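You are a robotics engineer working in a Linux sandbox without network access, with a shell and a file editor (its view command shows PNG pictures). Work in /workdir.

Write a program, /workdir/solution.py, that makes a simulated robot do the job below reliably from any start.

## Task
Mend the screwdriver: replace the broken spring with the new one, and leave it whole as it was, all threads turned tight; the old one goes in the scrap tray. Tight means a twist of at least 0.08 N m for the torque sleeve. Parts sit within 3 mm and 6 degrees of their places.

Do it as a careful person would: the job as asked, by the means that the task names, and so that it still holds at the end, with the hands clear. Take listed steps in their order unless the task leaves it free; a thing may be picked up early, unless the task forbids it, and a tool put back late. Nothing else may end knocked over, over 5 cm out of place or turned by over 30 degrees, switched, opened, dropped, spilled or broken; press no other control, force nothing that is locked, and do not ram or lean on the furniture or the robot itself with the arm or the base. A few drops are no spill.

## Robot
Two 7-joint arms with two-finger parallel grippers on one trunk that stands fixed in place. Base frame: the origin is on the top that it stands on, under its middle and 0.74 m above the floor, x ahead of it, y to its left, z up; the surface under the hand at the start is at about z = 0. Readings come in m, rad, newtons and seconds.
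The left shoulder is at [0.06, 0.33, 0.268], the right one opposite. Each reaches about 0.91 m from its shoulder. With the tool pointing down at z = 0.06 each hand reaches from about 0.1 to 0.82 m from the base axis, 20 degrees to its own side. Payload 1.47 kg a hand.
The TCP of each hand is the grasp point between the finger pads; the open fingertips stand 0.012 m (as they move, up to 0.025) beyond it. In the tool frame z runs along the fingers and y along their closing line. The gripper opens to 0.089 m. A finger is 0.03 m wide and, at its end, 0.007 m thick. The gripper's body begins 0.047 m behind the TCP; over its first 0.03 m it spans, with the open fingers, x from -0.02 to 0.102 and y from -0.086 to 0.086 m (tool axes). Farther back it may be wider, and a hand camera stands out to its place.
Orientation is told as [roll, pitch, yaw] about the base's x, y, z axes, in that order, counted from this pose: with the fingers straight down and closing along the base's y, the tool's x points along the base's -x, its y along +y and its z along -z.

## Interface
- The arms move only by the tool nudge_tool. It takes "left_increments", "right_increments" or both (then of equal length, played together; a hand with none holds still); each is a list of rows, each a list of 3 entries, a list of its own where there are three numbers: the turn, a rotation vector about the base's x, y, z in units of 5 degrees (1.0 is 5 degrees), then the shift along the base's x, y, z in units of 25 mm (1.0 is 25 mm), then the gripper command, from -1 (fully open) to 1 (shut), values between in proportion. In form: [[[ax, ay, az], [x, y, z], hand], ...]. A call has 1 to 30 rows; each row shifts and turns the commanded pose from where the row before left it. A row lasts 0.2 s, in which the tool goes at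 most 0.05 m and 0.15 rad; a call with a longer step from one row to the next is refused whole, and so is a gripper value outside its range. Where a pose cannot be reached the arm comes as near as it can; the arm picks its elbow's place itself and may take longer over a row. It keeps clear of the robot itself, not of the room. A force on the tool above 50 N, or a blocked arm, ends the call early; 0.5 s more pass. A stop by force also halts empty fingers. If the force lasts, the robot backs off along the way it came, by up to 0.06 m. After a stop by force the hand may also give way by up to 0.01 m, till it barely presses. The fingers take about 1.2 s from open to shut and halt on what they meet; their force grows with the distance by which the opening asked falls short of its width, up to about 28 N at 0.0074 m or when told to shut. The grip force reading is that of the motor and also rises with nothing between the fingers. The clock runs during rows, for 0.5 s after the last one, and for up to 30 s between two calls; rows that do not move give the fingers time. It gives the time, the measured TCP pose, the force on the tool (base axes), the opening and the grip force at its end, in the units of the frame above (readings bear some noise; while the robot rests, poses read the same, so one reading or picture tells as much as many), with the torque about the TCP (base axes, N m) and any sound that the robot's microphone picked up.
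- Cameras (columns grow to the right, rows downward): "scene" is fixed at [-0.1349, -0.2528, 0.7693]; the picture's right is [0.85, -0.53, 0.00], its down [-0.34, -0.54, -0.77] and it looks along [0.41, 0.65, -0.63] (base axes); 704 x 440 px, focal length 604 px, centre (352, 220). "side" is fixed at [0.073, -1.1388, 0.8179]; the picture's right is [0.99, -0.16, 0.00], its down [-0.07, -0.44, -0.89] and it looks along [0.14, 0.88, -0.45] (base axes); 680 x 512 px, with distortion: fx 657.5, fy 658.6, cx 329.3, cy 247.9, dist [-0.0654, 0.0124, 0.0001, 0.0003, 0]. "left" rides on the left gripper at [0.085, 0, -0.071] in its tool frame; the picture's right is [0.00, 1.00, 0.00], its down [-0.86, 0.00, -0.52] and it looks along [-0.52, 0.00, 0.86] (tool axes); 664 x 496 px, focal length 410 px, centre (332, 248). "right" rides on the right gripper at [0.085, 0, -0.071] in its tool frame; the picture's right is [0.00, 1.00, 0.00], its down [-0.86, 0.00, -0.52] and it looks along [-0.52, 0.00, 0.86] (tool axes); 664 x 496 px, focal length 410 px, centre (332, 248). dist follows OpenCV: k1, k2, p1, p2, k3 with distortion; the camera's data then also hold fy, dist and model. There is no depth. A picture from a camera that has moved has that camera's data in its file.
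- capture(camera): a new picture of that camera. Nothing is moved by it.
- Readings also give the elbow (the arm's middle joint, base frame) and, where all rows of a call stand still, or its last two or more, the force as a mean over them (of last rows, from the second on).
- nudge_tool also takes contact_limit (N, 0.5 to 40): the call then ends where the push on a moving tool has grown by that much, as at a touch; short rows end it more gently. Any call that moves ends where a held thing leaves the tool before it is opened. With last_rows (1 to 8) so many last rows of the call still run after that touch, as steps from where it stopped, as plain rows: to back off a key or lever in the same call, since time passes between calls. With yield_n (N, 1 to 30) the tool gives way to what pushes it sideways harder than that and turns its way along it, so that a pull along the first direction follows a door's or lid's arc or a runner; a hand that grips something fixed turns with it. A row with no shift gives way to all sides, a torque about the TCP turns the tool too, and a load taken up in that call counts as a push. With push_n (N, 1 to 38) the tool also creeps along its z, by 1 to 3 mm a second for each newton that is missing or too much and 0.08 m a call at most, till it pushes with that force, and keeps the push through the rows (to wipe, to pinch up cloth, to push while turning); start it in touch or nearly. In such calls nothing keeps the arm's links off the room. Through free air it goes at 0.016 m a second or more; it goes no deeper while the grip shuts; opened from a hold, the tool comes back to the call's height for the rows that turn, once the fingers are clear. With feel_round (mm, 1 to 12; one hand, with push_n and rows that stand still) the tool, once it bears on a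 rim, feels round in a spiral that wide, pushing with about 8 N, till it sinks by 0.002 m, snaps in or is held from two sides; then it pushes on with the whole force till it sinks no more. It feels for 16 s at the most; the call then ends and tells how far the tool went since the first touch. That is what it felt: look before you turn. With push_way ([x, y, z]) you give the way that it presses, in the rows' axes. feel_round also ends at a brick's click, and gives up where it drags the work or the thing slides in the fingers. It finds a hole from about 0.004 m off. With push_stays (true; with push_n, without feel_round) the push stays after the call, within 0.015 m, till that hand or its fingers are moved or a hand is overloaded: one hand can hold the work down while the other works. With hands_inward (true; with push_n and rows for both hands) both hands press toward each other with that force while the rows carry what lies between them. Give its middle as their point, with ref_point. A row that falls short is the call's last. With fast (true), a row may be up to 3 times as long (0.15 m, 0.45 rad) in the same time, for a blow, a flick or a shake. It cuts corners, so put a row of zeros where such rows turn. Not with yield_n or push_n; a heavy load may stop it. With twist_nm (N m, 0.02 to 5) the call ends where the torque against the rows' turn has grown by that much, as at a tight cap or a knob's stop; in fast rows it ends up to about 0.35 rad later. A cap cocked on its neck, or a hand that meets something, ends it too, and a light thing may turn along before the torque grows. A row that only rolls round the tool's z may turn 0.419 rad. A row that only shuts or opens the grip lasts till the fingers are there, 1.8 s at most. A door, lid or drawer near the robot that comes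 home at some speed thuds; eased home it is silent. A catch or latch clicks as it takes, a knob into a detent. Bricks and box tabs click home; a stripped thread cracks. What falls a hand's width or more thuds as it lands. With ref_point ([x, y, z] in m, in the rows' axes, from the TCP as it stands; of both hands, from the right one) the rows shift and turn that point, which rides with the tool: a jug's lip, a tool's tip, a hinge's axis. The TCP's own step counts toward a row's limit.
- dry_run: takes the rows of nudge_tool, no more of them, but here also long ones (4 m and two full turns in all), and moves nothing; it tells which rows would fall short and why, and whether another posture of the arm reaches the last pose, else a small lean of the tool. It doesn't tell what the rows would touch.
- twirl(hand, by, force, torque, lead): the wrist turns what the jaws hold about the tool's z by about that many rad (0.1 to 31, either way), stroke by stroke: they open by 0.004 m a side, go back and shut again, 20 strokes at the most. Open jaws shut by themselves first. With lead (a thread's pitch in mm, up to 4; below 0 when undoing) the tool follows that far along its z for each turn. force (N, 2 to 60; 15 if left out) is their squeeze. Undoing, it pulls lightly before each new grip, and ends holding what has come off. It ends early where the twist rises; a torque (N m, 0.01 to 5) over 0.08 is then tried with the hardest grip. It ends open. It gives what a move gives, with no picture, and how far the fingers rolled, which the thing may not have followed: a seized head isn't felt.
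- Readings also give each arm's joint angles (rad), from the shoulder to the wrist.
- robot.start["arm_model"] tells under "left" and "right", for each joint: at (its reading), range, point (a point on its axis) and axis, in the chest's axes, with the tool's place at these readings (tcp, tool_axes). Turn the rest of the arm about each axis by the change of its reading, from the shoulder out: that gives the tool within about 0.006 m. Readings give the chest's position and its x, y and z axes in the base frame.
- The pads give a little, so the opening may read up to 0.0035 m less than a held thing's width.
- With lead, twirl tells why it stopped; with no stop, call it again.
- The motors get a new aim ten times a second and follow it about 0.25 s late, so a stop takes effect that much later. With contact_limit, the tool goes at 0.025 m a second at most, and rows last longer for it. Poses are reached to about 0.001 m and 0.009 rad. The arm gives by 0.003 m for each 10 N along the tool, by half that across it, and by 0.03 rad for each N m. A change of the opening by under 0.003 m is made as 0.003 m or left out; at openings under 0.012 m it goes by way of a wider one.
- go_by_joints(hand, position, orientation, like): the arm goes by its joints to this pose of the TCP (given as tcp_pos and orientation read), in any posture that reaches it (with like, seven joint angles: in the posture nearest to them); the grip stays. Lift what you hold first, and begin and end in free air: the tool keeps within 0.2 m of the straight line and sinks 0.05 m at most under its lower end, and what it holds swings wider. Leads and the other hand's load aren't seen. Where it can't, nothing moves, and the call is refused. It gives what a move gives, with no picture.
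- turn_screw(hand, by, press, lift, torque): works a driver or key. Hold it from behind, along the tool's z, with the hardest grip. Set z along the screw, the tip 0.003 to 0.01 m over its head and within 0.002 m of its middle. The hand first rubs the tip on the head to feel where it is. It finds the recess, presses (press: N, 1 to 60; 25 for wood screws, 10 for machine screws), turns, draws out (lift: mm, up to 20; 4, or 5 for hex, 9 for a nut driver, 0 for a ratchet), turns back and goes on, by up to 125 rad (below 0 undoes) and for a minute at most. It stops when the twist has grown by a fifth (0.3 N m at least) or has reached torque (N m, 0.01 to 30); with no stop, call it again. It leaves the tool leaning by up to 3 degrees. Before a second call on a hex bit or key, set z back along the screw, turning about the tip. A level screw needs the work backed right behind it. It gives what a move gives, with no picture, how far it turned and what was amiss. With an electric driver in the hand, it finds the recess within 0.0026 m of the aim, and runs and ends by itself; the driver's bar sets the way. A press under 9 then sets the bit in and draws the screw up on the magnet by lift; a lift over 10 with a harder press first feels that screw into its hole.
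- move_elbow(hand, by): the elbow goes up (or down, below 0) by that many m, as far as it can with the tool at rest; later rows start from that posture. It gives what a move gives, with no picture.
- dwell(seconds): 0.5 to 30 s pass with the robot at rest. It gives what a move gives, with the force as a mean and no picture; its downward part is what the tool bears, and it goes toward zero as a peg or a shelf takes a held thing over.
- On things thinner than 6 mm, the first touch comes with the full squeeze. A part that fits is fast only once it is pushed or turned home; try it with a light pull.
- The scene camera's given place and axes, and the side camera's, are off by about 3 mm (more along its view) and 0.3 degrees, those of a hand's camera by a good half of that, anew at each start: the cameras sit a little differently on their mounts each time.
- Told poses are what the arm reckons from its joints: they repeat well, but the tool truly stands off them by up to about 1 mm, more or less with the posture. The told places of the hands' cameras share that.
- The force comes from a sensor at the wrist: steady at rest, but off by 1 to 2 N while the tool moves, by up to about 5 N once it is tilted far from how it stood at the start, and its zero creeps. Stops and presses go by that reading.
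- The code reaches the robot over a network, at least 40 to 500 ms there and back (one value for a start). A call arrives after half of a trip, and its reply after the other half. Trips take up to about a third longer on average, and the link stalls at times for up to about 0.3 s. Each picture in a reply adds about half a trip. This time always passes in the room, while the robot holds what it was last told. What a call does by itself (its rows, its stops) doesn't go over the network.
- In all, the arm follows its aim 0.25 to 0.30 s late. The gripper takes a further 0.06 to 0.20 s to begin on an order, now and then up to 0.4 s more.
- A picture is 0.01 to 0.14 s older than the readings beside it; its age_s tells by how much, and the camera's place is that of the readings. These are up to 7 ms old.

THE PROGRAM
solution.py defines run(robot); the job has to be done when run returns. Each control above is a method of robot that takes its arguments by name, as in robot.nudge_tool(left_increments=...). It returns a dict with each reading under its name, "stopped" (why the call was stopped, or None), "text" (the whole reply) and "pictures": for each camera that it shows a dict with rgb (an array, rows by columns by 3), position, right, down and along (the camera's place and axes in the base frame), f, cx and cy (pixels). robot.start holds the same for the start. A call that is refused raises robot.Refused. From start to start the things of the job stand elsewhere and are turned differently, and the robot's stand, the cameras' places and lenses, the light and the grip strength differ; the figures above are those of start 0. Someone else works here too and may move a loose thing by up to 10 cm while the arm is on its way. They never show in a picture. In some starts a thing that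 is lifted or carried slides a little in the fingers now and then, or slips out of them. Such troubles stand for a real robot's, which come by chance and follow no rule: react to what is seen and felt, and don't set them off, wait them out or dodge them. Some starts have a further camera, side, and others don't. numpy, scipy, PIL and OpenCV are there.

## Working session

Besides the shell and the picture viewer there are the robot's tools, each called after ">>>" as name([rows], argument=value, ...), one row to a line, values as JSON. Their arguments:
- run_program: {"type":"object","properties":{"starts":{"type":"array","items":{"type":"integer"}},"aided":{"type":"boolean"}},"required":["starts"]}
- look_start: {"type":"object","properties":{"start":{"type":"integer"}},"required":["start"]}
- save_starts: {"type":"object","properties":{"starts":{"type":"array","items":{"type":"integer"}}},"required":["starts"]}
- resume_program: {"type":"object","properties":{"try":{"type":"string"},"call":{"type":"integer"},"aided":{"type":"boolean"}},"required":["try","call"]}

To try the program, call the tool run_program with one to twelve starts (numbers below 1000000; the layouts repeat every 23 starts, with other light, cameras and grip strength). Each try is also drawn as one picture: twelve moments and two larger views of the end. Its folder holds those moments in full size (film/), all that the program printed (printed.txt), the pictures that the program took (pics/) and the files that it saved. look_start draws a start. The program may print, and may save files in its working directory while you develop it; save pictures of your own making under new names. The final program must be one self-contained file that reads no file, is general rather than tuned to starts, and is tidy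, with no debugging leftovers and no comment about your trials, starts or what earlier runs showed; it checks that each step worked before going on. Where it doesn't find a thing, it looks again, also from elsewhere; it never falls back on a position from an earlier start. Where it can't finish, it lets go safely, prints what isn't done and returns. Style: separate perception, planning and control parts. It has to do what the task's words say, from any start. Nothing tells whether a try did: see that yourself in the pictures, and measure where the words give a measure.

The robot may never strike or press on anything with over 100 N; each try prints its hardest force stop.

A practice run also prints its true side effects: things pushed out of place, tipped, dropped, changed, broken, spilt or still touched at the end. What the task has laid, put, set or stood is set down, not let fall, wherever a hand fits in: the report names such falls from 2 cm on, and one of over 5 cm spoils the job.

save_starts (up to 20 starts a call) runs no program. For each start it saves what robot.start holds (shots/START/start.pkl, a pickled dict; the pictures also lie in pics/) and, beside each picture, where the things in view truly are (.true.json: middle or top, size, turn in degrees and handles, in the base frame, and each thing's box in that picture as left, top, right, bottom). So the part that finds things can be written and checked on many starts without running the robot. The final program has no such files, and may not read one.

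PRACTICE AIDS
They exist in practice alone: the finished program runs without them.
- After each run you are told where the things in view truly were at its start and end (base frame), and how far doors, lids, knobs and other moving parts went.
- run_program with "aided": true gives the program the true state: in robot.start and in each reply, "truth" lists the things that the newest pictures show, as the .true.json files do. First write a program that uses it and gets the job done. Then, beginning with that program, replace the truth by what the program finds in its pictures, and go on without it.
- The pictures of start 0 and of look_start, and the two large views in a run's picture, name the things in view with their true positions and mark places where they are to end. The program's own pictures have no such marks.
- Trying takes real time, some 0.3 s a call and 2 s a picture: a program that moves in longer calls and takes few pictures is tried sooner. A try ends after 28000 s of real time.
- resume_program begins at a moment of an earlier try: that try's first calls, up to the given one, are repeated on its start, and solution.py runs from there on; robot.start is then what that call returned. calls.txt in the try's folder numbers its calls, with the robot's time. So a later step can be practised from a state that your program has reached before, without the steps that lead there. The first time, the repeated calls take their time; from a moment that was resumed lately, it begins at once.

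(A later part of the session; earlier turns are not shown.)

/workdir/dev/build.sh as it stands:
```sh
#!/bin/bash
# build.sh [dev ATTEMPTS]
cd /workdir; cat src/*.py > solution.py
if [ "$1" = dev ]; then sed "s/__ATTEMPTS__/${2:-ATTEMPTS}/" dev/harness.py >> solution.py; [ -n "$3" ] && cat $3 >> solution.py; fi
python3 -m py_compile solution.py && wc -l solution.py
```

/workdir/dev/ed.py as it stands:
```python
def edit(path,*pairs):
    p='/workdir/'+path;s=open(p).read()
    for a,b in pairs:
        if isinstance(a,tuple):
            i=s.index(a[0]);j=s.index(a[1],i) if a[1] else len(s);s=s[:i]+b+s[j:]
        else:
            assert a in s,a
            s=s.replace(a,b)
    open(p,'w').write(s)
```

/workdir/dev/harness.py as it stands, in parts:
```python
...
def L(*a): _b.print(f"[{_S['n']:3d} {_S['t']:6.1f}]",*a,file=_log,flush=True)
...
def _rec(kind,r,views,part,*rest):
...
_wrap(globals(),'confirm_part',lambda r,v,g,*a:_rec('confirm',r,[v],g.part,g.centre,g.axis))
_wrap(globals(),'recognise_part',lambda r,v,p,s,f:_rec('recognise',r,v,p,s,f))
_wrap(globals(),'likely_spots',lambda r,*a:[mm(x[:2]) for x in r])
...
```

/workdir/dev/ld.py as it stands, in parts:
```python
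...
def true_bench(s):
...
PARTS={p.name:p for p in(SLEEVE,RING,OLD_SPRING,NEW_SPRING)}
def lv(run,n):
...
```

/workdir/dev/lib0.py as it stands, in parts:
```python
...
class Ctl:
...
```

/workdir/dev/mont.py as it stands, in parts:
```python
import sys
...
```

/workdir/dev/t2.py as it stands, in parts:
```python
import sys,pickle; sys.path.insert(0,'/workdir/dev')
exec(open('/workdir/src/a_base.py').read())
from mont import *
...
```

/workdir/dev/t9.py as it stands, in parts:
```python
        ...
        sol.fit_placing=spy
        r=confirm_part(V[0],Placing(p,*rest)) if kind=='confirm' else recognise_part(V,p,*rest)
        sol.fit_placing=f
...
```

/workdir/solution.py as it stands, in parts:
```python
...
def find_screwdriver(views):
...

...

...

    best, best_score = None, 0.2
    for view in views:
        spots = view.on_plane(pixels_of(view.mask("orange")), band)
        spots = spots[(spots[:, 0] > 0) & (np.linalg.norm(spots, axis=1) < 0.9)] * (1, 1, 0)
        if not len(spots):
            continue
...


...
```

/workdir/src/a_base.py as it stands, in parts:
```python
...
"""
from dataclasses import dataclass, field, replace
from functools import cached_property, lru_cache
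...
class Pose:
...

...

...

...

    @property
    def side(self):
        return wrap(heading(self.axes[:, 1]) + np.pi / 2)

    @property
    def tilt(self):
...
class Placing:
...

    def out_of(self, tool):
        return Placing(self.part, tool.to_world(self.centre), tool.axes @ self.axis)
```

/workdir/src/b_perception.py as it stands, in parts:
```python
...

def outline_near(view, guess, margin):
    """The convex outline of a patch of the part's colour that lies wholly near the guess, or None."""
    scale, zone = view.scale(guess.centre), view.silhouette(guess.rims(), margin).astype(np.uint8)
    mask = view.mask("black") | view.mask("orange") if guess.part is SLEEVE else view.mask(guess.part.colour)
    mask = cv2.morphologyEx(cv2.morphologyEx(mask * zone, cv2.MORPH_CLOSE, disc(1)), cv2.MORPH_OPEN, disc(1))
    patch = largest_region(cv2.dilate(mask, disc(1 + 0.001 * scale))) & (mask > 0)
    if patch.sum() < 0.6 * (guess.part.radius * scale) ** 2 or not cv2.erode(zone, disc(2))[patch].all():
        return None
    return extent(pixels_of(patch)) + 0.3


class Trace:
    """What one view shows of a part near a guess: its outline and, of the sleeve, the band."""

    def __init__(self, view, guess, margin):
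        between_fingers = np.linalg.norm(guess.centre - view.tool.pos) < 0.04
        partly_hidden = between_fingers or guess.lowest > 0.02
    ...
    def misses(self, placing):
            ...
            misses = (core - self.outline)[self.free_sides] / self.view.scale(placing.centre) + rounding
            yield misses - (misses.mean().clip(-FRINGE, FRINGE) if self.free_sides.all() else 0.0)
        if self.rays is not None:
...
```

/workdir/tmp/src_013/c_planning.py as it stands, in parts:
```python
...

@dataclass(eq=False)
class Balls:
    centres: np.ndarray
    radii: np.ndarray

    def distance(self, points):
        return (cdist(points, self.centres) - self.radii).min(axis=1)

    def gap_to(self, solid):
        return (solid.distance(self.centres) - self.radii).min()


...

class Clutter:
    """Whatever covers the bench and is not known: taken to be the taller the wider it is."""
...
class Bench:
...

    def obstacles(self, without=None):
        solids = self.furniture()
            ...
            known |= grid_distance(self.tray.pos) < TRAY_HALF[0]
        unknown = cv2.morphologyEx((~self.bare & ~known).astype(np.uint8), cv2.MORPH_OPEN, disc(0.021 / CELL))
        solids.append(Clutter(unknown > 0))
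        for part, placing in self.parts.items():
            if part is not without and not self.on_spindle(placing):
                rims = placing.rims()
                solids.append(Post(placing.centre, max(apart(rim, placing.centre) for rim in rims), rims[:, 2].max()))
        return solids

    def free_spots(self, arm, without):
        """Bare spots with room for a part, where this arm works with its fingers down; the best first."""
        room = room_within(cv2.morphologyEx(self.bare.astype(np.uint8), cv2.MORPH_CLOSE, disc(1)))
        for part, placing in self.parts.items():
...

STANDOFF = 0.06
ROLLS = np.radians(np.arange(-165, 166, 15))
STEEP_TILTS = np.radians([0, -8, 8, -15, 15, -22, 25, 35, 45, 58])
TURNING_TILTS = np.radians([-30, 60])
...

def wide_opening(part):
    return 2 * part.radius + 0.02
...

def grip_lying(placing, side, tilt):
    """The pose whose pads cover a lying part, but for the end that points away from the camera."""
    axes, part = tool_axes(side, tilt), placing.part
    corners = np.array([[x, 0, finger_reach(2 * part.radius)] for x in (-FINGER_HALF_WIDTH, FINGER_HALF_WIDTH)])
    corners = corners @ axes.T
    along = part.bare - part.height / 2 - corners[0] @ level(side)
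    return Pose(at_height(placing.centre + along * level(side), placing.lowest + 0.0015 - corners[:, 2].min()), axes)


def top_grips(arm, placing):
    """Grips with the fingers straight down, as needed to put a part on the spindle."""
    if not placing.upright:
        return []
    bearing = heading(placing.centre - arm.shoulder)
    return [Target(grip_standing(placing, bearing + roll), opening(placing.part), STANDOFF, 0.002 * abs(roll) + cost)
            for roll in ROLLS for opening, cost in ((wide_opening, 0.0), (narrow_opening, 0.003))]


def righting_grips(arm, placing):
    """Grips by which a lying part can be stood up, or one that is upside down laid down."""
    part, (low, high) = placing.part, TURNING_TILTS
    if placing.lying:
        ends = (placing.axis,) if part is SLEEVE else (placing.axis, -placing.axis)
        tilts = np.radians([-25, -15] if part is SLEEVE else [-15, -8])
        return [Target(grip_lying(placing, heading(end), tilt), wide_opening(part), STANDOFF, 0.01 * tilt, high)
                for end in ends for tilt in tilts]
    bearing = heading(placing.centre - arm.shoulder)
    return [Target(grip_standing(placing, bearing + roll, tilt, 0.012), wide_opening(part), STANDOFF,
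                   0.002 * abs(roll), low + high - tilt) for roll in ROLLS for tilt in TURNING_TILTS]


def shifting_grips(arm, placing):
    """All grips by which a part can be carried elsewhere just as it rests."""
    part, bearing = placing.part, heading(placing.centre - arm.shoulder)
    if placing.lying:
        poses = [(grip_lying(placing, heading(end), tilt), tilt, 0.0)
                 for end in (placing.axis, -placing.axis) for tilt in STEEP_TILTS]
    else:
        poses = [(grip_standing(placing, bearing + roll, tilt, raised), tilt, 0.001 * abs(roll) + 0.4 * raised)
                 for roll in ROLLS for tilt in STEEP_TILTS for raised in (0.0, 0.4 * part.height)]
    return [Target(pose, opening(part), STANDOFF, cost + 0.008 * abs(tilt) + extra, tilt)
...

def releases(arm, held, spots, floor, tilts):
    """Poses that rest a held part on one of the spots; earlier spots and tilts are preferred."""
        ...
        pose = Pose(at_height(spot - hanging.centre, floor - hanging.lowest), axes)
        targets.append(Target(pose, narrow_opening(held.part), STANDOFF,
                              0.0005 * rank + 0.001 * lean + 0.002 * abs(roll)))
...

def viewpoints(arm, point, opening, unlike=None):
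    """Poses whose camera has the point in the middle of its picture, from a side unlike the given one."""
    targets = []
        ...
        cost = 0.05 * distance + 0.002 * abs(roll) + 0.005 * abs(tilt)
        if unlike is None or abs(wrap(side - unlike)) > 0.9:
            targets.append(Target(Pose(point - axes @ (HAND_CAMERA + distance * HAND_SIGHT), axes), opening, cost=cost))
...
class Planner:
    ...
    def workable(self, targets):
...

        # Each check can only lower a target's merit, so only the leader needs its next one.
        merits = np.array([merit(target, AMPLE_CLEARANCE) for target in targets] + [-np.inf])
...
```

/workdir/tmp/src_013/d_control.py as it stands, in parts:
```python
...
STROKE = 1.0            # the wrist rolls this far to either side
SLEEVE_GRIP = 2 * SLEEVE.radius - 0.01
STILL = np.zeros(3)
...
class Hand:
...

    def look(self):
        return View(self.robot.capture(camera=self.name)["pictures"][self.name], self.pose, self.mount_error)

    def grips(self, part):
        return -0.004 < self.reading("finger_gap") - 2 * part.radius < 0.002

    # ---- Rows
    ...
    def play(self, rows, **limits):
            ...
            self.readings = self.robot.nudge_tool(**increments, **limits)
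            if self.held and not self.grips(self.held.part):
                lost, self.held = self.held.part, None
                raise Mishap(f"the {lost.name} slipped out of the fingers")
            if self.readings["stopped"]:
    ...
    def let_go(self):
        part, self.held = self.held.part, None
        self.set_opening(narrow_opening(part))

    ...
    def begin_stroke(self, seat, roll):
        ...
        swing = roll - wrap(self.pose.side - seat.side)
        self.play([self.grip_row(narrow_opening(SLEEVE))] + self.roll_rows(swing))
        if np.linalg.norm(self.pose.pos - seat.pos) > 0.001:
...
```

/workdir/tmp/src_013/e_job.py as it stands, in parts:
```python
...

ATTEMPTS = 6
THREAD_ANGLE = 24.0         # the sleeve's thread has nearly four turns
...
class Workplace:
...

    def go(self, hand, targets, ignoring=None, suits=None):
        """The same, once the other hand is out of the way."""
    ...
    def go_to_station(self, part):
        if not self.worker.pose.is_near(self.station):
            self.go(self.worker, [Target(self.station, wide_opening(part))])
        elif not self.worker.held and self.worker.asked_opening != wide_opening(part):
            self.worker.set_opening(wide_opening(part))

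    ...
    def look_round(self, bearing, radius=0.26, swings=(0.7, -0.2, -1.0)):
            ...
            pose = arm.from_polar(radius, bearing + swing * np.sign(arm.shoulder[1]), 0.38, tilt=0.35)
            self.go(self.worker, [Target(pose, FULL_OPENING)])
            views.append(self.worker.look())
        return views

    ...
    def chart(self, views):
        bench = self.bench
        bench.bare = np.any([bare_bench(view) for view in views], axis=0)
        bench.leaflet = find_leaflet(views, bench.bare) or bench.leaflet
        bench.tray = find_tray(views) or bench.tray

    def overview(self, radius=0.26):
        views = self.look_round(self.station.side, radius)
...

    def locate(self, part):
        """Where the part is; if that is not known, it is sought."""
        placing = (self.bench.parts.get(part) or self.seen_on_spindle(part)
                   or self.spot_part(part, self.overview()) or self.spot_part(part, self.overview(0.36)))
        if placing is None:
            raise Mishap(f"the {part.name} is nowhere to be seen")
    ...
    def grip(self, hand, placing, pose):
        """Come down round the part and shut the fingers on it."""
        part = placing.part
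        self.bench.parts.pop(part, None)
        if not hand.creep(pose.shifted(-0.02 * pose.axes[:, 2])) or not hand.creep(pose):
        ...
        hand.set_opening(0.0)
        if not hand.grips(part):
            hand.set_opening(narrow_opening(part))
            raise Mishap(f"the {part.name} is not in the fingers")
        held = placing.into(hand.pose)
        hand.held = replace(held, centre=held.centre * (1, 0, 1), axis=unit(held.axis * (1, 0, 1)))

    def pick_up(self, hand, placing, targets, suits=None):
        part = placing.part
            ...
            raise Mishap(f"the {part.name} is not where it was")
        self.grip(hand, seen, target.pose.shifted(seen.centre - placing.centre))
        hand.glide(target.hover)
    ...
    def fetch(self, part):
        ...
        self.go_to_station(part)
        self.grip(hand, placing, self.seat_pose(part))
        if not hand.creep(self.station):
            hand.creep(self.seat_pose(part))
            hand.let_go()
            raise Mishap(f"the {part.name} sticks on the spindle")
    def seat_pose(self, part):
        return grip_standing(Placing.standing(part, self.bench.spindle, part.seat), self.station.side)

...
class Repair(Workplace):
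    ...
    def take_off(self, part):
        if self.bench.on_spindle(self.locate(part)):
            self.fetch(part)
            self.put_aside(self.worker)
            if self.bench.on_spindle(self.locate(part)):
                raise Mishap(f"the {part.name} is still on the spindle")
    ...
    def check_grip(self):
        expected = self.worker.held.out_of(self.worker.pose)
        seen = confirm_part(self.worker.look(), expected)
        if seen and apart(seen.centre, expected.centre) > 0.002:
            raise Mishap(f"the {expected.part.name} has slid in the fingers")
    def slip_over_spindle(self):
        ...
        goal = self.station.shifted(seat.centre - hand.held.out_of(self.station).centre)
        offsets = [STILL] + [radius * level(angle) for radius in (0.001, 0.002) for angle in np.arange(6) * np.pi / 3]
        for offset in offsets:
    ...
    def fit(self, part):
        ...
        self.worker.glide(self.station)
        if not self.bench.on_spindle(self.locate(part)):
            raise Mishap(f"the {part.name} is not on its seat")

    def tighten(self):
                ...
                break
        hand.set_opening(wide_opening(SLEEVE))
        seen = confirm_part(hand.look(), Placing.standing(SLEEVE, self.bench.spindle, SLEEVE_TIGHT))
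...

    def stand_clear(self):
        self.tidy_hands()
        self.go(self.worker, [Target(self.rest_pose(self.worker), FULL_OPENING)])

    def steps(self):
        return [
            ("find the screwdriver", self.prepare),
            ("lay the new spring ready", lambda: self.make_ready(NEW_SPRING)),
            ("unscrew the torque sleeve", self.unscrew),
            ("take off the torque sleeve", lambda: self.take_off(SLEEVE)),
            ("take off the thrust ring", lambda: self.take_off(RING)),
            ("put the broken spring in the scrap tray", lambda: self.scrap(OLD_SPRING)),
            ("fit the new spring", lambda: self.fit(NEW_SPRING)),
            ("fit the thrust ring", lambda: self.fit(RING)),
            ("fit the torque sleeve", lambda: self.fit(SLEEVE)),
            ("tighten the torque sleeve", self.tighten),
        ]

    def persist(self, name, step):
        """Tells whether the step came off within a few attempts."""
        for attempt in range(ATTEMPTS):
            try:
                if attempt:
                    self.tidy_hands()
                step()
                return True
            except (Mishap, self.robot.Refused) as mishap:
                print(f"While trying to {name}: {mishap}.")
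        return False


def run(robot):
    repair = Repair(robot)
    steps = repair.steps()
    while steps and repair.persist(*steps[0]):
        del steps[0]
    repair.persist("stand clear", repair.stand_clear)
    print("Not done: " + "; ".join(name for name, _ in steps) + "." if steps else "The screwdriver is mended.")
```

```bash
cd /workdir/dev && sed -i 's/else recognise_part(V,p,\*rest)/else (lambda a,b:a if b<1 else None)(*recognise_part(V,p,*rest))/' t9.py && cat > t14.py <<'E'
"""find_on_spindle on all station views"""
from ld import *
from collections import Counter
C=Counter()
for d in sorted(x for g in sys.argv[1].split(',') for x in glob.glob('/workdir/runs/'+g)):
    run=os.path.basename(d)
    for f in sorted(glob.glob(d+'/v/*.pkl')):
        v=lv(run,int(os.path.basename(f)[:3]))
        if v.tool is None or abs(v.tool.pos[2]-.272)>.004 or abs(v.tool.pos[0]-.2)>.004 or v.n<30: continue
        if any(np.linalg.norm(v.T[n]['centre']-v.tool.pos)<.04 for n in PARTS if n in v.T): continue
        for n,p in PARTS.items():
            t=v.T.get(n);there=bool(t) and t['centre'][2]>.1
            r=find_on_spindle(v,p,at_height(v.tool.pos,0))
            C[n,there,r and round(r.lowest-p.seat,3)]+=1
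            if there!=bool(r) or r and r.lowest-p.seat>.001: print(run,v.n,n,there,r and r.centre,[k for k in PARTS if k in v.T and v.T[k]['centre'][2]>.1])
for k in sorted(C,key=str): print(k,C[k])
E
(python3 t9.py '012*,013*' | tail -40) & (python3 t14.py '012*,013*' > ../tmp/t14.txt); wait; tail -30 ../tmp/t14.txt; nproc
```

```text
013_start1 confirm [16] torque sleeve spin absent 0 [0. 0. 1.] [0.39]
013_start12 recognise [201] new spring bench there 180 [-0.7  0.7  0. ] [0.78 0.72]
013_start15 recognise [129] torque sleeve bench there 0 None [1.95 4.87]
013_start6 recognise [121] new spring bench there 0 [-0.4  0.9  0. ] [0.29 0.29]
('broken spring', 'bench') 3 doubt med/max 0.16 0.18 err mean [ 0.6 -0.2] max [1.3 1.2]
('broken spring', 'hand') 3 doubt med/max 0.2 0.21 err mean [ 3.3 -0.9] max [4.3 1.2]
('broken spring', 'spin') 10 doubt med/max 0.43 0.74 err mean [1.  0.6] max [3.2 1.7]
('new spring', 'bench') 85 doubt med/max 0.22 0.88 err mean [0.6 0.2] max [2.7 2. ]
('new spring', 'hand') 15 doubt med/max 0.2 0.32 err mean [0.3 0.1] max [1.3 2.1]
('new spring', 'spin') 9 doubt med/max 0.45 0.72 err mean [0.2 0.4] max [1.2 1.3]
('thrust ring', 'bench') 56 doubt med/max 0.26 0.59 err mean [0.3 0.7] max [2.  1.7]
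('thrust ring', 'hand') 20 doubt med/max 0.2 0.31 err mean [ 1.3 -0. ] max [3.  2.6]
('thrust ring', 'spin') 17 doubt med/max 0.37 0.51 err mean [0.9 0.2] max [2.8 1.4]
('torque sleeve', 'bench') 42 doubt med/max 0.9 1.81 err mean [0.6 0.6] max [2.5 2.7]
('torque sleeve', 'hand') 24 doubt med/max 0.39 0.48 err mean [ 0.1 -0.4] max [1.5 1.4]
('torque sleeve', 'spin') 29 doubt med/max 0.37 0.47 err mean [0.  0.3] max [2.2 3.7]
012_start17 91 thrust ring True None ['torque sleeve', 'thrust ring']
012_start17 180 new spring True None ['thrust ring', 'new spring']
012_start17 200 new spring True None ['torque sleeve', 'new spring']
012_start2 215 new spring True None ['torque sleeve', 'new spring']
012_start3 361 thrust ring True None ['torque sleeve', 'thrust ring', 'new spring']
012_start3 361 new spring True None ['torque sleeve', 'thrust ring', 'new spring']
012_start4 73 thrust ring True None ['torque sleeve', 'thrust ring']
013_start10 209 new spring True None ['thrust ring', 'new spring']
013_start10 228 new spring True None ['torque sleeve', 'new spring']
013_start15 116 thrust ring True None ['torque sleeve', 'thrust ring']
013_start21 218 new spring True None ['thrust ring', 'new spring']
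013_start8 243 new spring True None ['thrust ring', 'new spring']
013_start8 268 new spring True None ['torque sleeve', 'new spring']
('broken spring', False, None) 48
('broken spring', True, np.float64(0.0)) 28
('new spring', False, None) 51
('new spring', True, None) 9
('new spring', True, np.float64(0.0)) 16
('thrust ring', False, None) 46
('thrust ring', True, None) 4
('thrust ring', True, np.float64(0.0)) 26
('torque sleeve', False, None) 52
('torque sleeve', True, np.float64(0.0)) 24
2
```

```bash
cd /workdir/dev && python3 - <<'E'
from ld import *
ims=[];lab=[]
for d in sorted(glob.glob('/workdir/runs/013*')):
    run=os.path.basename(d)
    for kind,ns,name,rest,res in pickle.load(open(d+'/percep.pkl','rb')):
        if name=='torque sleeve' and kind=='recognise' and len(ims)<12:
            v=lv(run,ns[0]);r,db=recognise_part([v],SLEEVE,*rest)
            tr=Trace(v,r,.03)
            lab.append(f"{run} {ns[0]} "+str([round(1e3*float(np.percentile(abs(m),70)),1) for m in tr.misses(r)]))
            ims.append(crop(v,r.centre,.05,260,v.mask('black')^v.mask('orange'),r))
mont(ims,'../tmp/a.png',6,labels=lab)
E
```

```text
(no output)
```

View /workdir/tmp/a.png

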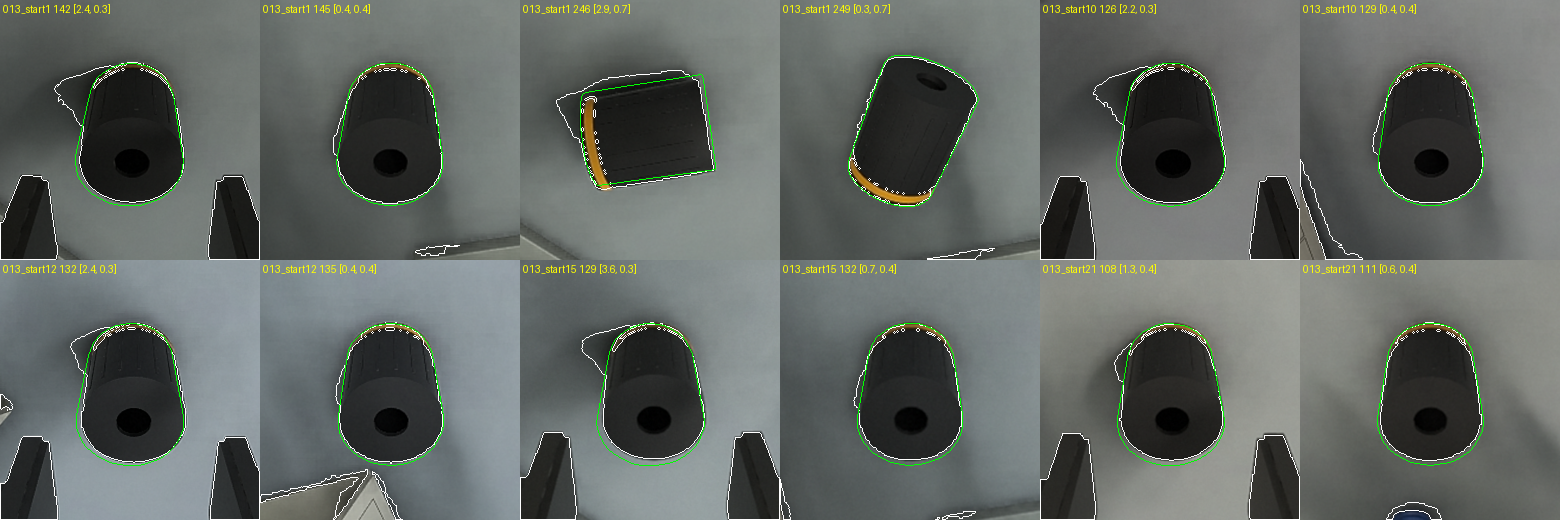

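```bash
cd /workdir/dev && python3 - <<'E'
from ed import edit
edit('src/b_perception.py',
('''def outline_near(view''','''def sleeve_mask(view, zone, scale):
    """What is orange, or as dark as the thickest black patch of the zone: the sleeve without its shadow."""
    value, depth = view.hsv[2], depth_within(view.mask("black") & zone)
    own = np.percentile(value[depth >= 0.4 * depth.max()], 85)
    return view.mask("black") & (value < 1.15 * own) | view.mask("orange")


def outline_near(view'''),
('''view.silhouette(guess.rims(), margin).astype(np.uint8)
    mask = view.mask("black") | view.mask("orange") if guess.part is SLEEVE else view.mask(guess.part.colour)
''','''view.silhouette(guess.rims(), margin).astype(np.uint8)
    mask = sleeve_mask(view, zone, scale) if guess.part is SLEEVE else view.mask(guess.part.colour)
'''),
('misses.mean().clip(-FRINGE, FRINGE)','np.median(misses).clip(-FRINGE, FRINGE)'))
E
cat > t15.py <<'E'
from ld import *
ims=[];lab=[];sc=[]
for d in sorted(x for g in sys.argv[1].split(',') for x in glob.glob('/workdir/runs/'+g)):
    run=os.path.basename(d)
    if not os.path.exists(d+'/percep.pkl'):continue
    for kind,ns,name,rest,res in pickle.load(open(d+'/percep.pkl','rb')):
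        if name=='torque sleeve' and kind=='recognise':
            v=lv(run,ns[0]);r,db=recognise_part([v],SLEEVE,*rest)
            if not r: print('none',run,ns); continue
            tr=Trace(v,r,.03);sc.append(db)
            lab.append(f"{run} {ns[0]} "+str([round(1e3*float(np.percentile(abs(m),70)),1) for m in tr.misses(r)]))
            ims.append(crop(v,r.centre,.05,260,sleeve_mask(v,v.silhouette(r.rims(),.03),v.scale(r.centre)),r))
o=np.argsort(sc)[::-1][:6];print(np.round(sorted(sc),2))
mont([ims[i] for i in o],'../tmp/a.png',6,labels=[lab[i] for i in o])
E
python3 t15.py '012*,013*'
```

```text
none 012_start0 [129]
none 012_start0 [134]
none 012_start0 [138]
none 012_start0 [155]
none 012_start0 [158]
none 012_start0 [161]
none 012_start0 [181]
none 012_start0 [186]
none 012_start0 [190]
none 012_start0 [207]
none 012_start0 [210]
none 012_start0 [213]
none 012_start0 [233]
none 012_start0 [238]
none 012_start0 [242]
none 012_start0 [259]
none 012_start0 [262]
none 012_start0 [265]
none 012_start3 [102]
none 012_start3 [108]
none 012_start3 [112]
none 012_start3 [126]
none 012_start3 [132]
none 012_start3 [136]
none 012_start3 [154]
none 012_start3 [161]
none 012_start3 [165]
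none 012_start3 [179]
none 012_start3 [185]
none 012_start3 [189]
none 012_start3 [207]
none 012_start3 [213]
none 012_start3 [217]
none 012_start3 [231]
none 012_start4 [100]
none 012_start4 [103]
none 012_start4 [123]
none 012_start4 [126]
[0.17 0.21 0.22 0.22 0.24 0.25 0.26 0.27 0.27 0.31 0.31 0.31 0.32 0.32 0.32 0.32 0.32 0.33 0.33 0.34 0.34 0.35 0.35 0.35 0.35 0.36 0.38 0.45 0.5  0.52 0.56
 0.65 0.69 0.74 0.77 0.83 0.84]
```

View /workdir/tmp/a.png

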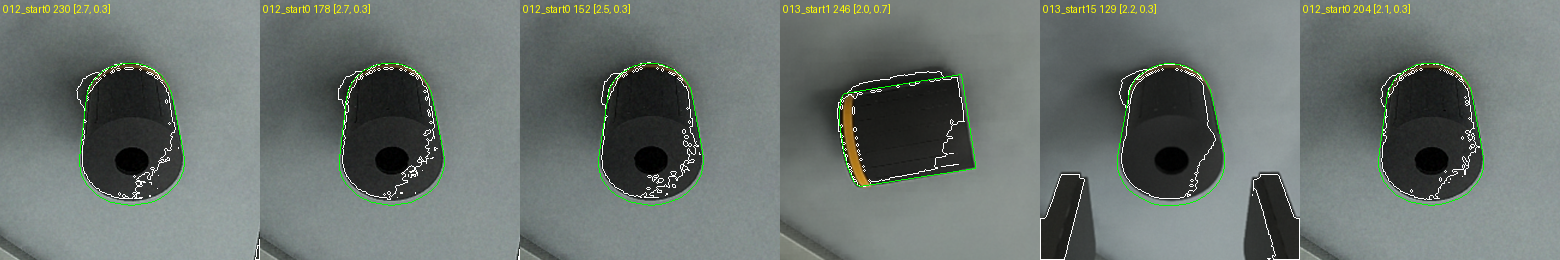

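```bash
cd /workdir/dev && python3 - <<'E'
from ed import edit
edit('src/b_perception.py',
(('def sleeve_mask','class Trace'),'''def outline_near(view, guess, margin):
    """The convex outline of a patch of the part's colour that lies wholly near the guess, or None."""
    scale, zone = view.scale(guess.centre), view.silhouette(guess.rims(), margin).astype(np.uint8)
    mask = view.mask("black") | view.mask("orange") if guess.part is SLEEVE else view.mask(guess.part.colour)
    mask = cv2.morphologyEx(cv2.morphologyEx(mask * zone, cv2.MORPH_CLOSE, disc(1)), cv2.MORPH_OPEN, disc(1))
    patch = largest_region(cv2.dilate(mask, disc(1 + 0.001 * scale))) & (mask > 0)
    if patch.sum() < 0.6 * (guess.part.radius * scale) ** 2:
        return None
    if guess.part is SLEEVE:    # its shadow is as dark, but has no sharp edge
        patch &= (view.hsv[2] < 0.68 * cv2.dilate(view.hsv[2], disc(3))) | view.mask("orange")
    if not patch.any() or not cv2.erode(zone, disc(2))[patch].all():
        return None
    return extent(pixels_of(patch)) + 0.3


'''))
E
sed -i "s/sleeve_mask(v,v.silhouette(r.rims(),.03),v.scale(r.centre))/v.mask('black')\&(v.hsv[2]<.68*cv2.dilate(v.hsv[2],disc(3)))/; s/if not r: print('none',run,ns); continue/t=v.T.get(name)\n            if not r:\n                if t and apart(t['centre'],rest[0])<.02: print('none',run,ns)\n                continue/" t15.py; python3 t15.py '012*,013*'
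```

```text
[0.18 0.18 0.19 0.2  0.2  0.2  0.21 0.22 0.24 0.24 0.24 0.25 0.25 0.27 0.28 0.28 0.29 0.3  0.3  0.3  0.31 0.31 0.32 0.33 0.33 0.33 0.34 0.34 0.34 0.36 0.36
 0.37 0.37 0.37 0.38 0.42 0.43]
```

View /workdir/tmp/a.png

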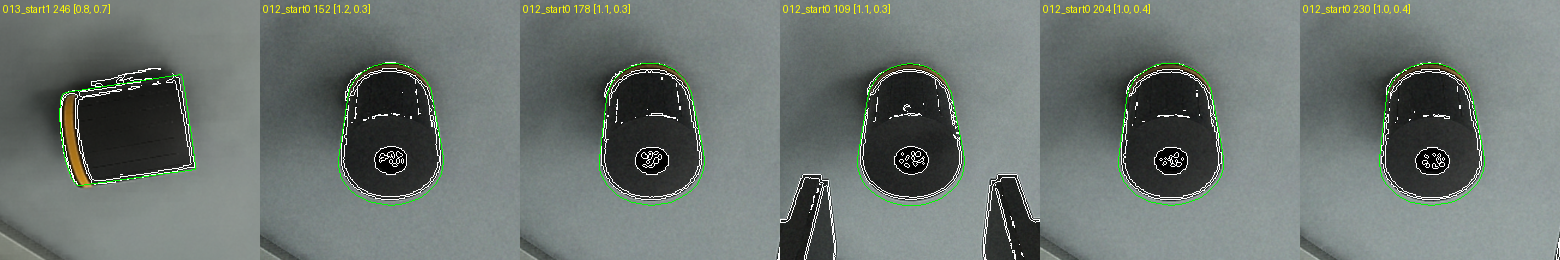

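```bash
cd /workdir/dev && python3 - <<'E'
from ed import edit
edit('src/c_planning.py',
('''class Clutter:''','''class Fence:
    """Keeps the hands from what lies far ahead, where a plain wall looks like more bench."""
    AHEAD = 0.57

    def distance(self, points):
        return self.AHEAD - points[:, 0]


class Clutter:'''),
('''        unknown = cv2.morphologyEx((~self.bare & ~known).astype(np.uint8), cv2.MORPH_OPEN, disc(0.021 / CELL))
        solids.append(Clutter(unknown > 0))
        for part, placing in self.parts.items():
            if part is not without and not self.on_spindle(placing):
                rims = placing.rims()
                solids.append(Post(placing.centre, max(apart(rim, placing.centre) for rim in rims), rims[:, 2].max()))
        return solids
''','''        unknown = cv2.morphologyEx((~self.bare & ~known).astype(np.uint8), cv2.MORPH_OPEN, disc(0.021 / CELL))
        return solids + self.loose_parts(without) + [Fence(), Clutter(unknown > 0)]

    def open_ground(self):
        """Chart of where a stray part may have come to rest."""
        region = convex_cover(self.bare) & (GRID[..., 0] < Fence.AHEAD - 0.05) & (grid_distance(self.spindle) > 0.03)
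        if self.leaflet:
            behind, along, _ = np.moveaxis(self.leaflet.to_local(GRID), -1, 0)
            region &= (behind < 0) | (np.abs(along) > LEAFLET_SIZE[1] / 2)
        return region
'''),
('''    def obstacles(self, without=None):''','''    def loose_parts(self, without):
        return [Cylinder(placing) for part, placing in self.parts.items()
                if part is not without and not self.on_spindle(placing)]

    def obstacles(self, without=None):'''),
('''class Fence:''','''@dataclass(eq=False)
class Cylinder:
    placing: Placing

    def distance(self, points):
        part, axis, offsets = self.placing.part, self.placing.axis, points - self.placing.centre
        return beyond(np.c_[np.linalg.norm(np.cross(offsets, axis), axis=1) - part.radius,
                            np.abs(offsets @ axis) - part.height / 2])


class Fence:'''),
('''STANDOFF = 0.06
''','''STANDOFF = 0.06
WIDE, NARROW = 0.02, 0.009      # by how much open fingers are wider than the part between them
'''),
(('def wide_opening','def grip_lying'),'''def grip_over(placing, side, tilt=0.0, raised=0.0, offset=0.0):
    """The pose whose pads cover the part's middle, their lowest corner just above the floor."""
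    axes, lean = tool_axes(side, tilt), 1 if tilt >= 0 else -1
    corner = np.array([-lean * FINGER_HALF_WIDTH, 0, finger_reach(placing.width_along(axes[:, 1]))])
    place = (at_height(placing.centre, placing.lowest + placing.part.bare + raised)
             + level(side) * (offset - lean * FINGER_HALF_WIDTH) * (1 - abs(tilt) / np.radians(45)))
    return Pose(place - axes @ corner, axes)


'''),
(('def grip_lying','def releases'),'''def grip_lying(placing, side, tilt):
    """The pose whose pads cover a lying part, but for the end that points away from the camera."""
    axes, part = tool_axes(side, tilt), placing.part
    corners = np.array([[x, 0, finger_reach(part.diameter)] for x in (-FINGER_HALF_WIDTH, FINGER_HALF_WIDTH)])
    corners = corners @ axes.T
    along = part.bare - part.height / 2 - corners[0] @ level(side)
    return Pose(at_height(placing.centre + along * level(side), placing.lowest + 0.0015 - corners[:, 2].min()), axes)


def wide_or_narrow(placing, pose, cost, next_tilt):
    width = placing.width_along(pose.axes[:, 1])
    return [Target(pose, width + play, STANDOFF, cost + extra, next_tilt) for play, extra in ((WIDE, 0), (NARROW, 0.003))]


def top_grips(arm, placing):
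    """Grips with the fingers straight down, as needed to put a part on the spindle."""
    bearing = heading(placing.centre - arm.shoulder)
    for roll in ROLLS:
        yield from wide_or_narrow(placing, grip_over(placing, bearing + roll), 0.002 * abs(roll), 0.0)


def righting_grips(arm, placing):
    """Grips by which a lying part can be stood up, or one that is upside down laid down."""
    part, (low, high) = placing.part, TURNING_TILTS
    if placing.lying:
        ends = (placing.axis,) if part is SLEEVE else (placing.axis, -placing.axis)
        for end, tilt in product(ends, np.radians([-25, -15] if part is SLEEVE else [-15, -8])):
            yield from wide_or_narrow(placing, grip_lying(placing, heading(end), tilt), 0.01 * tilt, high)
        return
    bearing = heading(placing.centre - arm.shoulder)
    for roll, tilt in product(ROLLS, TURNING_TILTS):
        pose = grip_over(placing, bearing + roll, tilt, 0.012)
        yield from wide_or_narrow(placing, pose, 0.002 * abs(roll), low + high - tilt)


def shifting_grips(arm, placing):
    """All grips by which a part can be carried elsewhere just as it rests."""
    bearing = heading(placing.centre - arm.shoulder)
    sides, rises = bearing + ROLLS, (0.0, 0.4 * placing.part.height)
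    if placing.lying:
        for end, tilt in product((placing.axis, -placing.axis), STEEP_TILTS):
            yield from wide_or_narrow(placing, grip_lying(placing, heading(end), tilt), 0.008 * abs(tilt), tilt)
        sides, rises = heading(placing.axis) + np.array([np.pi / 2, -np.pi / 2]), (0.0, 0.005)
    for side, tilt, raised, offset in product(sides, STEEP_TILTS, rises, (0.0, 0.009, -0.009)):
        cost = 0.001 * abs(wrap(side - bearing)) + 0.008 * abs(tilt) + 0.4 * raised + 0.6 * abs(offset)
        yield from wide_or_narrow(placing, grip_over(placing, side, tilt, raised, offset), cost, tilt)


'''),
('narrow_opening(held.part), STANDOFF,','held.width_along(Y) + NARROW, STANDOFF,'),
('''def viewpoints(arm, point, opening, unlike=None):
    """Poses whose camera has the point in the middle of its picture, from a side unlike the given one."""''','''def viewpoints(arm, point, opening, unlike):
    """Poses whose camera has the point in the middle of its picture, from sides unlike the given ones."""'''),
('if unlike is None or abs(wrap(side - unlike)) > 0.9:','if all(abs(wrap(side - other)) > 0.9 for other in unlike):'),
('''        # Each check can only lower''','''        targets = list(targets)
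        # Each check can only lower'''),
)
edit('src/d_control.py',
('SLEEVE_GRIP = 2 * SLEEVE.radius - 0.01','SLEEVE_GRIP = SLEEVE.diameter - 0.01'),
('''    def grips(self, part):
        return -0.004 < self.reading("finger_gap") - 2 * part.radius < 0.002
''','''    def grips(self, held):
        return -0.004 < self.reading("finger_gap") - held.width_along(Y) < 0.002
'''),
('''    def look(self):''','''    @property
    def contorted(self):
        return abs(self.joints[2]) > 2.0

    def look(self):'''),
('not self.grips(self.held.part)','not self.grips(self.held)'),
('''        part, self.held = self.held.part, None
        self.set_opening(narrow_opening(part))''','''        held, self.held = self.held, None
        self.set_opening(held.width_along(Y) + NARROW)'''),
('narrow_opening(SLEEVE)','SLEEVE.diameter + NARROW'),
)
edit('src/e_job.py',
(('    def go(self','    @property\n    def station'),'''    def park(self, hand):
        self.travel(hand, [Target(self.rest_pose(hand), FULL_OPENING)])
        hand.straighten()

    def go(self, hand, targets, ignoring=None, suits=None):
        """Travel, once the other hand is out of the way."""
        other = self.other(hand)
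        if not other.pose.is_near(self.rest_pose(other)):
            self.park(other)
        if hand.contorted and not hand.held:
            self.park(hand)
        return self.travel(hand, targets, ignoring, suits)

'''),
('wide_opening(part))])','part.diameter + WIDE)])'),
('''!= wide_opening(part):
            self.worker.set_opening(wide_opening(part))''','''!= part.diameter + WIDE:
            self.worker.set_opening(part.diameter + WIDE)'''),
('''            self.go(self.worker, [Target(pose, FULL_OPENING)])
            views.append(self.worker.look())
''','''            with suppress(NoWay):
                self.go(self.worker, [Target(pose, FULL_OPENING)])
                views.append(self.worker.look())
'''),
('''        bench.bare = np.any([bare_bench(view) for view in views], axis=0)
        bench.leaflet = find_leaflet(views, bench.bare) or bench.leaflet
''','''        for view in views:
            bench.bare |= bare_bench(view)
        bench.leaflet = bench.leaflet or find_leaflet(views, bench.bare)
'''),
(('    def overview(self','    def locate(self'),'''    def overview(self, *arc):
        views = self.look_round(self.station.side, *arc)
        self.chart(views)
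        return views

    def look_at(self, placing, earlier_views):
        """A clear view of this place from a new side."""
        screens = (self.bench.furniture() + self.bench.loose_parts(placing.part)
                   + [Post(base, 0.06, 0.4) for base in self.bench.arm_bases])

        def in_sight(target):
            ray = np.linspace(target.pose.to_world(HAND_CAMERA), placing.centre, 20)[:-3]
            return all(solid.distance(ray).min() > 0.012 for solid in screens)

        sides = [view.tool.side for view in earlier_views]
        self.go(self.worker, viewpoints(self.worker.arm, placing.centre, 0.07, sides), suits=in_sight)
        return self.worker.look()

    def inspect(self, part, spot, *views):
        """Look from side after side till two views agree on how the part rests at this spot; else None."""
        floor, views = self.bench.floor_at(spot), list(views)
        best, least_doubt = None, 2.5
        while least_doubt > 1 and len(views) < 4:
            try:
                view = self.look_at(Placing.standing(part, spot, floor), views)
            except NoWay:
                break
            for earlier in views:
                placing, doubt = recognise_part([view, earlier], part, spot, floor)
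                if doubt < least_doubt:
                    best, least_doubt = placing, doubt
            views.append(view)
            if looks_vacant(view, at_height(spot, floor), part, self.bench.in_tray(spot)):
                break
        alone = (recognise_part([view], part, spot, floor) for view in views)
        return best or next((placing for placing, doubt in alone if doubt < 0.6), None)

    def seen_on_spindle(self, part):
        self.go_to_station(part)
        return find_on_spindle(self.worker.look(), part, self.bench.spindle)

    def spot_part(self, part, views):
        for spot in likely_spots(views + self.fixed_views(), part, self.bench.open_ground()):
            placing = self.inspect(part, spot)
            if placing:
                return placing
        return None

'''),
('''                   or self.spot_part(part, self.overview()) or self.spot_part(part, self.overview(0.36)))''',
 '''                   or self.spot_part(part, self.overview())
                   or self.spot_part(part, self.overview(0.34, (-1.3, -0.6, 0.3, 1.2, 1.9))))'''),
('''        if not hand.grips(part):
            hand.set_opening(narrow_opening(part))
            raise Mishap(f"the {part.name} is not in the fingers")
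        held = placing.into(hand.pose)
        hand.held = replace(held, centre=held.centre * (1, 0, 1), axis=unit(held.axis * (1, 0, 1)))
''','''        held = placing.into(hand.pose).between_pads()
        if not hand.grips(held):
            hand.set_opening(opening)
            raise Mishap(f"the {part.name} is not in the fingers")
        hand.held = held
'''),
('''        part = placing.part
        self.bench.parts.pop''','''        part, opening = placing.part, hand.asked_opening
        self.bench.parts.pop'''),
(('    def pick_up(self','        self.grip(hand, seen'),'''    def pick_up(self, hand, placing, targets):
        part, spot = placing.part, at_height(placing.centre, placing.lowest)
        target = self.go(hand, targets, part)
        view = hand.look()
        seen = confirm_part(view, placing) or placing
        if seen is placing and looks_vacant(view, spot, part, self.bench.in_tray(spot)):
            del self.bench.parts[part]
            raise Mishap(f"the {part.name} is not where it was")
'''),
('''        self.grip(hand, placing, self.seat_pose(part))
        if not hand.creep(self.station):
            hand.creep(self.seat_pose(part))
''','''        pose = grip_over(placing, self.station.side)
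        self.grip(hand, placing, pose)
        if not hand.creep(self.station):
            hand.creep(pose)
'''),
('return grip_standing(','return grip_over('),
('''        seen = confirm_part(self.worker.look(), expected)
        if seen and apart(seen.centre, expected.centre) > 0.002:''','''        seen = confirm_part(self.worker.look(), expected, margin=0.02)
        if seen and apart(seen.centre, expected.centre) > 0.005:'''),
(('        offsets = [STILL] + [radius','        self.fetch(part)\n        self.go_to_station(part)\n        self.check_grip()'),'''        offsets = [radius * level(angle) for radius in (0.001, 0.002) for angle in np.arange(6) * np.pi / 3]
        # A part that has slid down in the fingers is on its seat early, wherever it is tried.
        for offset, allowance in [(offset, 0.0028) for offset in [STILL] + offsets] + [(STILL, 0.008)]:
            hand.glide(Pose(at_height(goal.pos + offset, hand.pose.pos[2] + 0.003), goal.axes))
            above = hand.feel_down(goal.shifted(offset))
            if above is None:
                break
            if above < allowance:
                return
        raise Mishap(f"the {part.name} does not come to rest on its seat")

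    def is_seated(self, part):
        placing = self.locate(part)
        return self.bench.on_spindle(placing) and placing.lowest < part.seat + 0.003

    def fit(self, part):
        if self.is_seated(part):
            return
'''),
('''        if not self.bench.on_spindle(self.locate(part)):
            raise Mishap(f"the {part.name} is not on its seat")''','''        if not self.is_seated(part):
            raise Mishap(f"the {part.name} is not on its seat")'''),
('wide_opening(SLEEVE)','SLEEVE.diameter + WIDE'),
('''    def stand_clear(self):
        self.tidy_hands()
''','''    def stand_clear(self):
'''),
(('    def steps(self)',None),'''    def steps(self):
        """What to do, how, and whether the rest depends on it."""
        return [
            ("find the screwdriver", self.prepare, True),
            ("lay the new spring ready", lambda: self.make_ready(NEW_SPRING), True),
            ("unscrew the torque sleeve", self.unscrew, True),
            ("take off the torque sleeve", lambda: self.take_off(SLEEVE), True),
            ("take off the thrust ring", lambda: self.take_off(RING), True),
            ("put the broken spring in the scrap tray", lambda: self.scrap(OLD_SPRING), False),
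            ("fit the new spring", lambda: self.fit(NEW_SPRING), True),
            ("fit the thrust ring", lambda: self.fit(RING), True),
            ("fit the torque sleeve", lambda: self.fit(SLEEVE), True),
            ("tighten the torque sleeve", self.tighten, True),
        ]

    def persist(self, name, step):
        """Tells whether the step came off within a few attempts."""
        for _ in range(ATTEMPTS):
            try:
                self.tidy_hands()
                step()
                return True
            except (Mishap, self.robot.Refused) as mishap:
                print(f"While trying to {name}: {mishap}.")
        return False


def run(robot):
    repair, undone, stuck = Repair(robot), [], False
    for name, step, vital in repair.steps():
        if stuck or not repair.persist(name, step):
            undone.append(name)
            stuck |= vital
    repair.persist("stand clear", repair.stand_clear)
    print("Not done: " + "; ".join(undone) + "." if undone else "The screwdriver is mended.")
'''),
('ATTEMPTS = 6','ATTEMPTS = 8'),
)
edit('src/a_base.py',
('from dataclasses','from contextlib import suppress\nfrom dataclasses'),
('''    def out_of(self, tool):''','''    def between_pads(self):
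        """A placing in the tool's frame once the fingers have centred and squared it."""
        axis = self.axis * (Y if abs(self.axis[1]) > 0.7 else 1 - Y)
        return Placing(self.part, self.centre * (1 - Y), unit(axis))

    def out_of(self, tool):'''))
edit('dev/harness.py',("_rec('recognise',r,v,p,s,f))","_rec('recognise',r[0],v,p,s,f)+f' D={r[1]:.2f}')"))
E
cd ..; grep -n 'wide_opening\|narrow_opening\|grip_standing' src/*.py; bash dev/build.sh; python3 -m pyflakes solution.py
```

```text
1744 solution.py
python3.13: No module named pyflakes
```

```bash
cd /workdir/dev && python3 - <<'E'
from ed import edit
edit('src/d_control.py',
('''                lost, self.held = self.held.part, None
''','''                lost = self.held.part
                self.let_go()
'''))
E
cat > inject.py <<'E'

# ---------------- dev: drop things on purpose to practise the recovery ----------------
_rng=np.random.default_rng(int.from_bytes(_os.urandom(4),'little')); _I={'left':None,'step':0}
_g=Workplace.grip
def _grip(s,h,*a):
    _g(s,h,*a); _I['left']=int(_rng.integers(2,48)) if _rng.random()<.7 and _I['step']<1 else None
Workplace.grip=_grip
_p=Repair.persist
def _persist(s,*a):
    _I['step']=0; return _p(s,*a)
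Repair.persist=_persist
_pl=Hand.play
def _play(s,rows,**lim):
    if s.held and _I['left'] is not None:
        k=_I['left']; _I['left']-=len(rows)
        if k<len(rows):
            _I['left']=None; _I['step']+=1; L('>> INJECT',s.held.part.name)
            o=1-2*(s.held.width_along(Y)+.006)/FULL_OPENING
            rows=(rows+[s.row()]*9)[:k+8]
            rows=[[r[0],r[1],o if k<=i<k+4 else r[2]] for i,r in enumerate(rows)]
            if len(rows)>30: _pl(s,rows[:-12],**lim); rows=rows[-12:]
    return _pl(s,rows,**lim)
Hand.play=_play
E
cat > t16.py <<'E'
from ld import *
for s in (0,6,12,8):
    st,arms,b=true_bench(s);p=b.parts[NEW_SPRING]
    b.parts[SLEEVE]=Placing(SLEEVE,np.array([.2,.1,.018]),X)
    for n,a in arms.items():
        for g in (top_grips,shifting_grips):
            t0=time.time();t=next(Planner(a,b.obstacles(NEW_SPRING)).workable(g(a,p)),None)
            print(s,n,g.__name__,t and (round(t.pose.tilt,2),round(t.cost,4),t.opening),round(time.time()-t0,1))
    a=arms['left'];t=next(Planner(a,b.obstacles(SLEEVE)).workable(righting_grips(a,b.parts[SLEEVE])),None);print(t and t.pose.tilt, b.open_ground().sum())
E
python3 t16.py; cd ..; bash dev/build.sh dev 6 dev/inject.py
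```

```text
0 left top_grips None 0.4
0 left shifting_grips (np.float64(-0.26), np.float64(0.0024), 0.040400000000000005) 0.3
0 right top_grips (np.float64(0.0), np.float64(0.0016), 0.040400000000000005) 0.2
0 right shifting_grips (np.float64(0.14), np.float64(0.0019), 0.040400000000000005) 0.3
-0.43633231299858244 37049
6 left top_grips None 0.2
6 left shifting_grips (np.float64(0.79), np.float64(0.0084), 0.040400000000000005) 2.1
6 right top_grips None 0.2
6 right shifting_grips (np.float64(0.61), np.float64(0.0051), 0.040400000000000005) 3.3
-0.43633231299858244 37508
12 left top_grips None 0.2
12 left shifting_grips (np.float64(-0.38), np.float64(0.0041), 0.040400000000000005) 2.7
12 right top_grips None 0.2
12 right shifting_grips None 4.3
-0.2617993877991494 40019
8 left top_grips None 0.6
8 left shifting_grips (np.float64(0.79), np.float64(0.0086), 0.040400000000000005) 5.9
8 right top_grips None 0.5
8 right shifting_grips (np.float64(1.01), np.float64(0.0094), 0.040400000000000005) 7.9
-0.43633231299858244 39901
1845 solution.py
```

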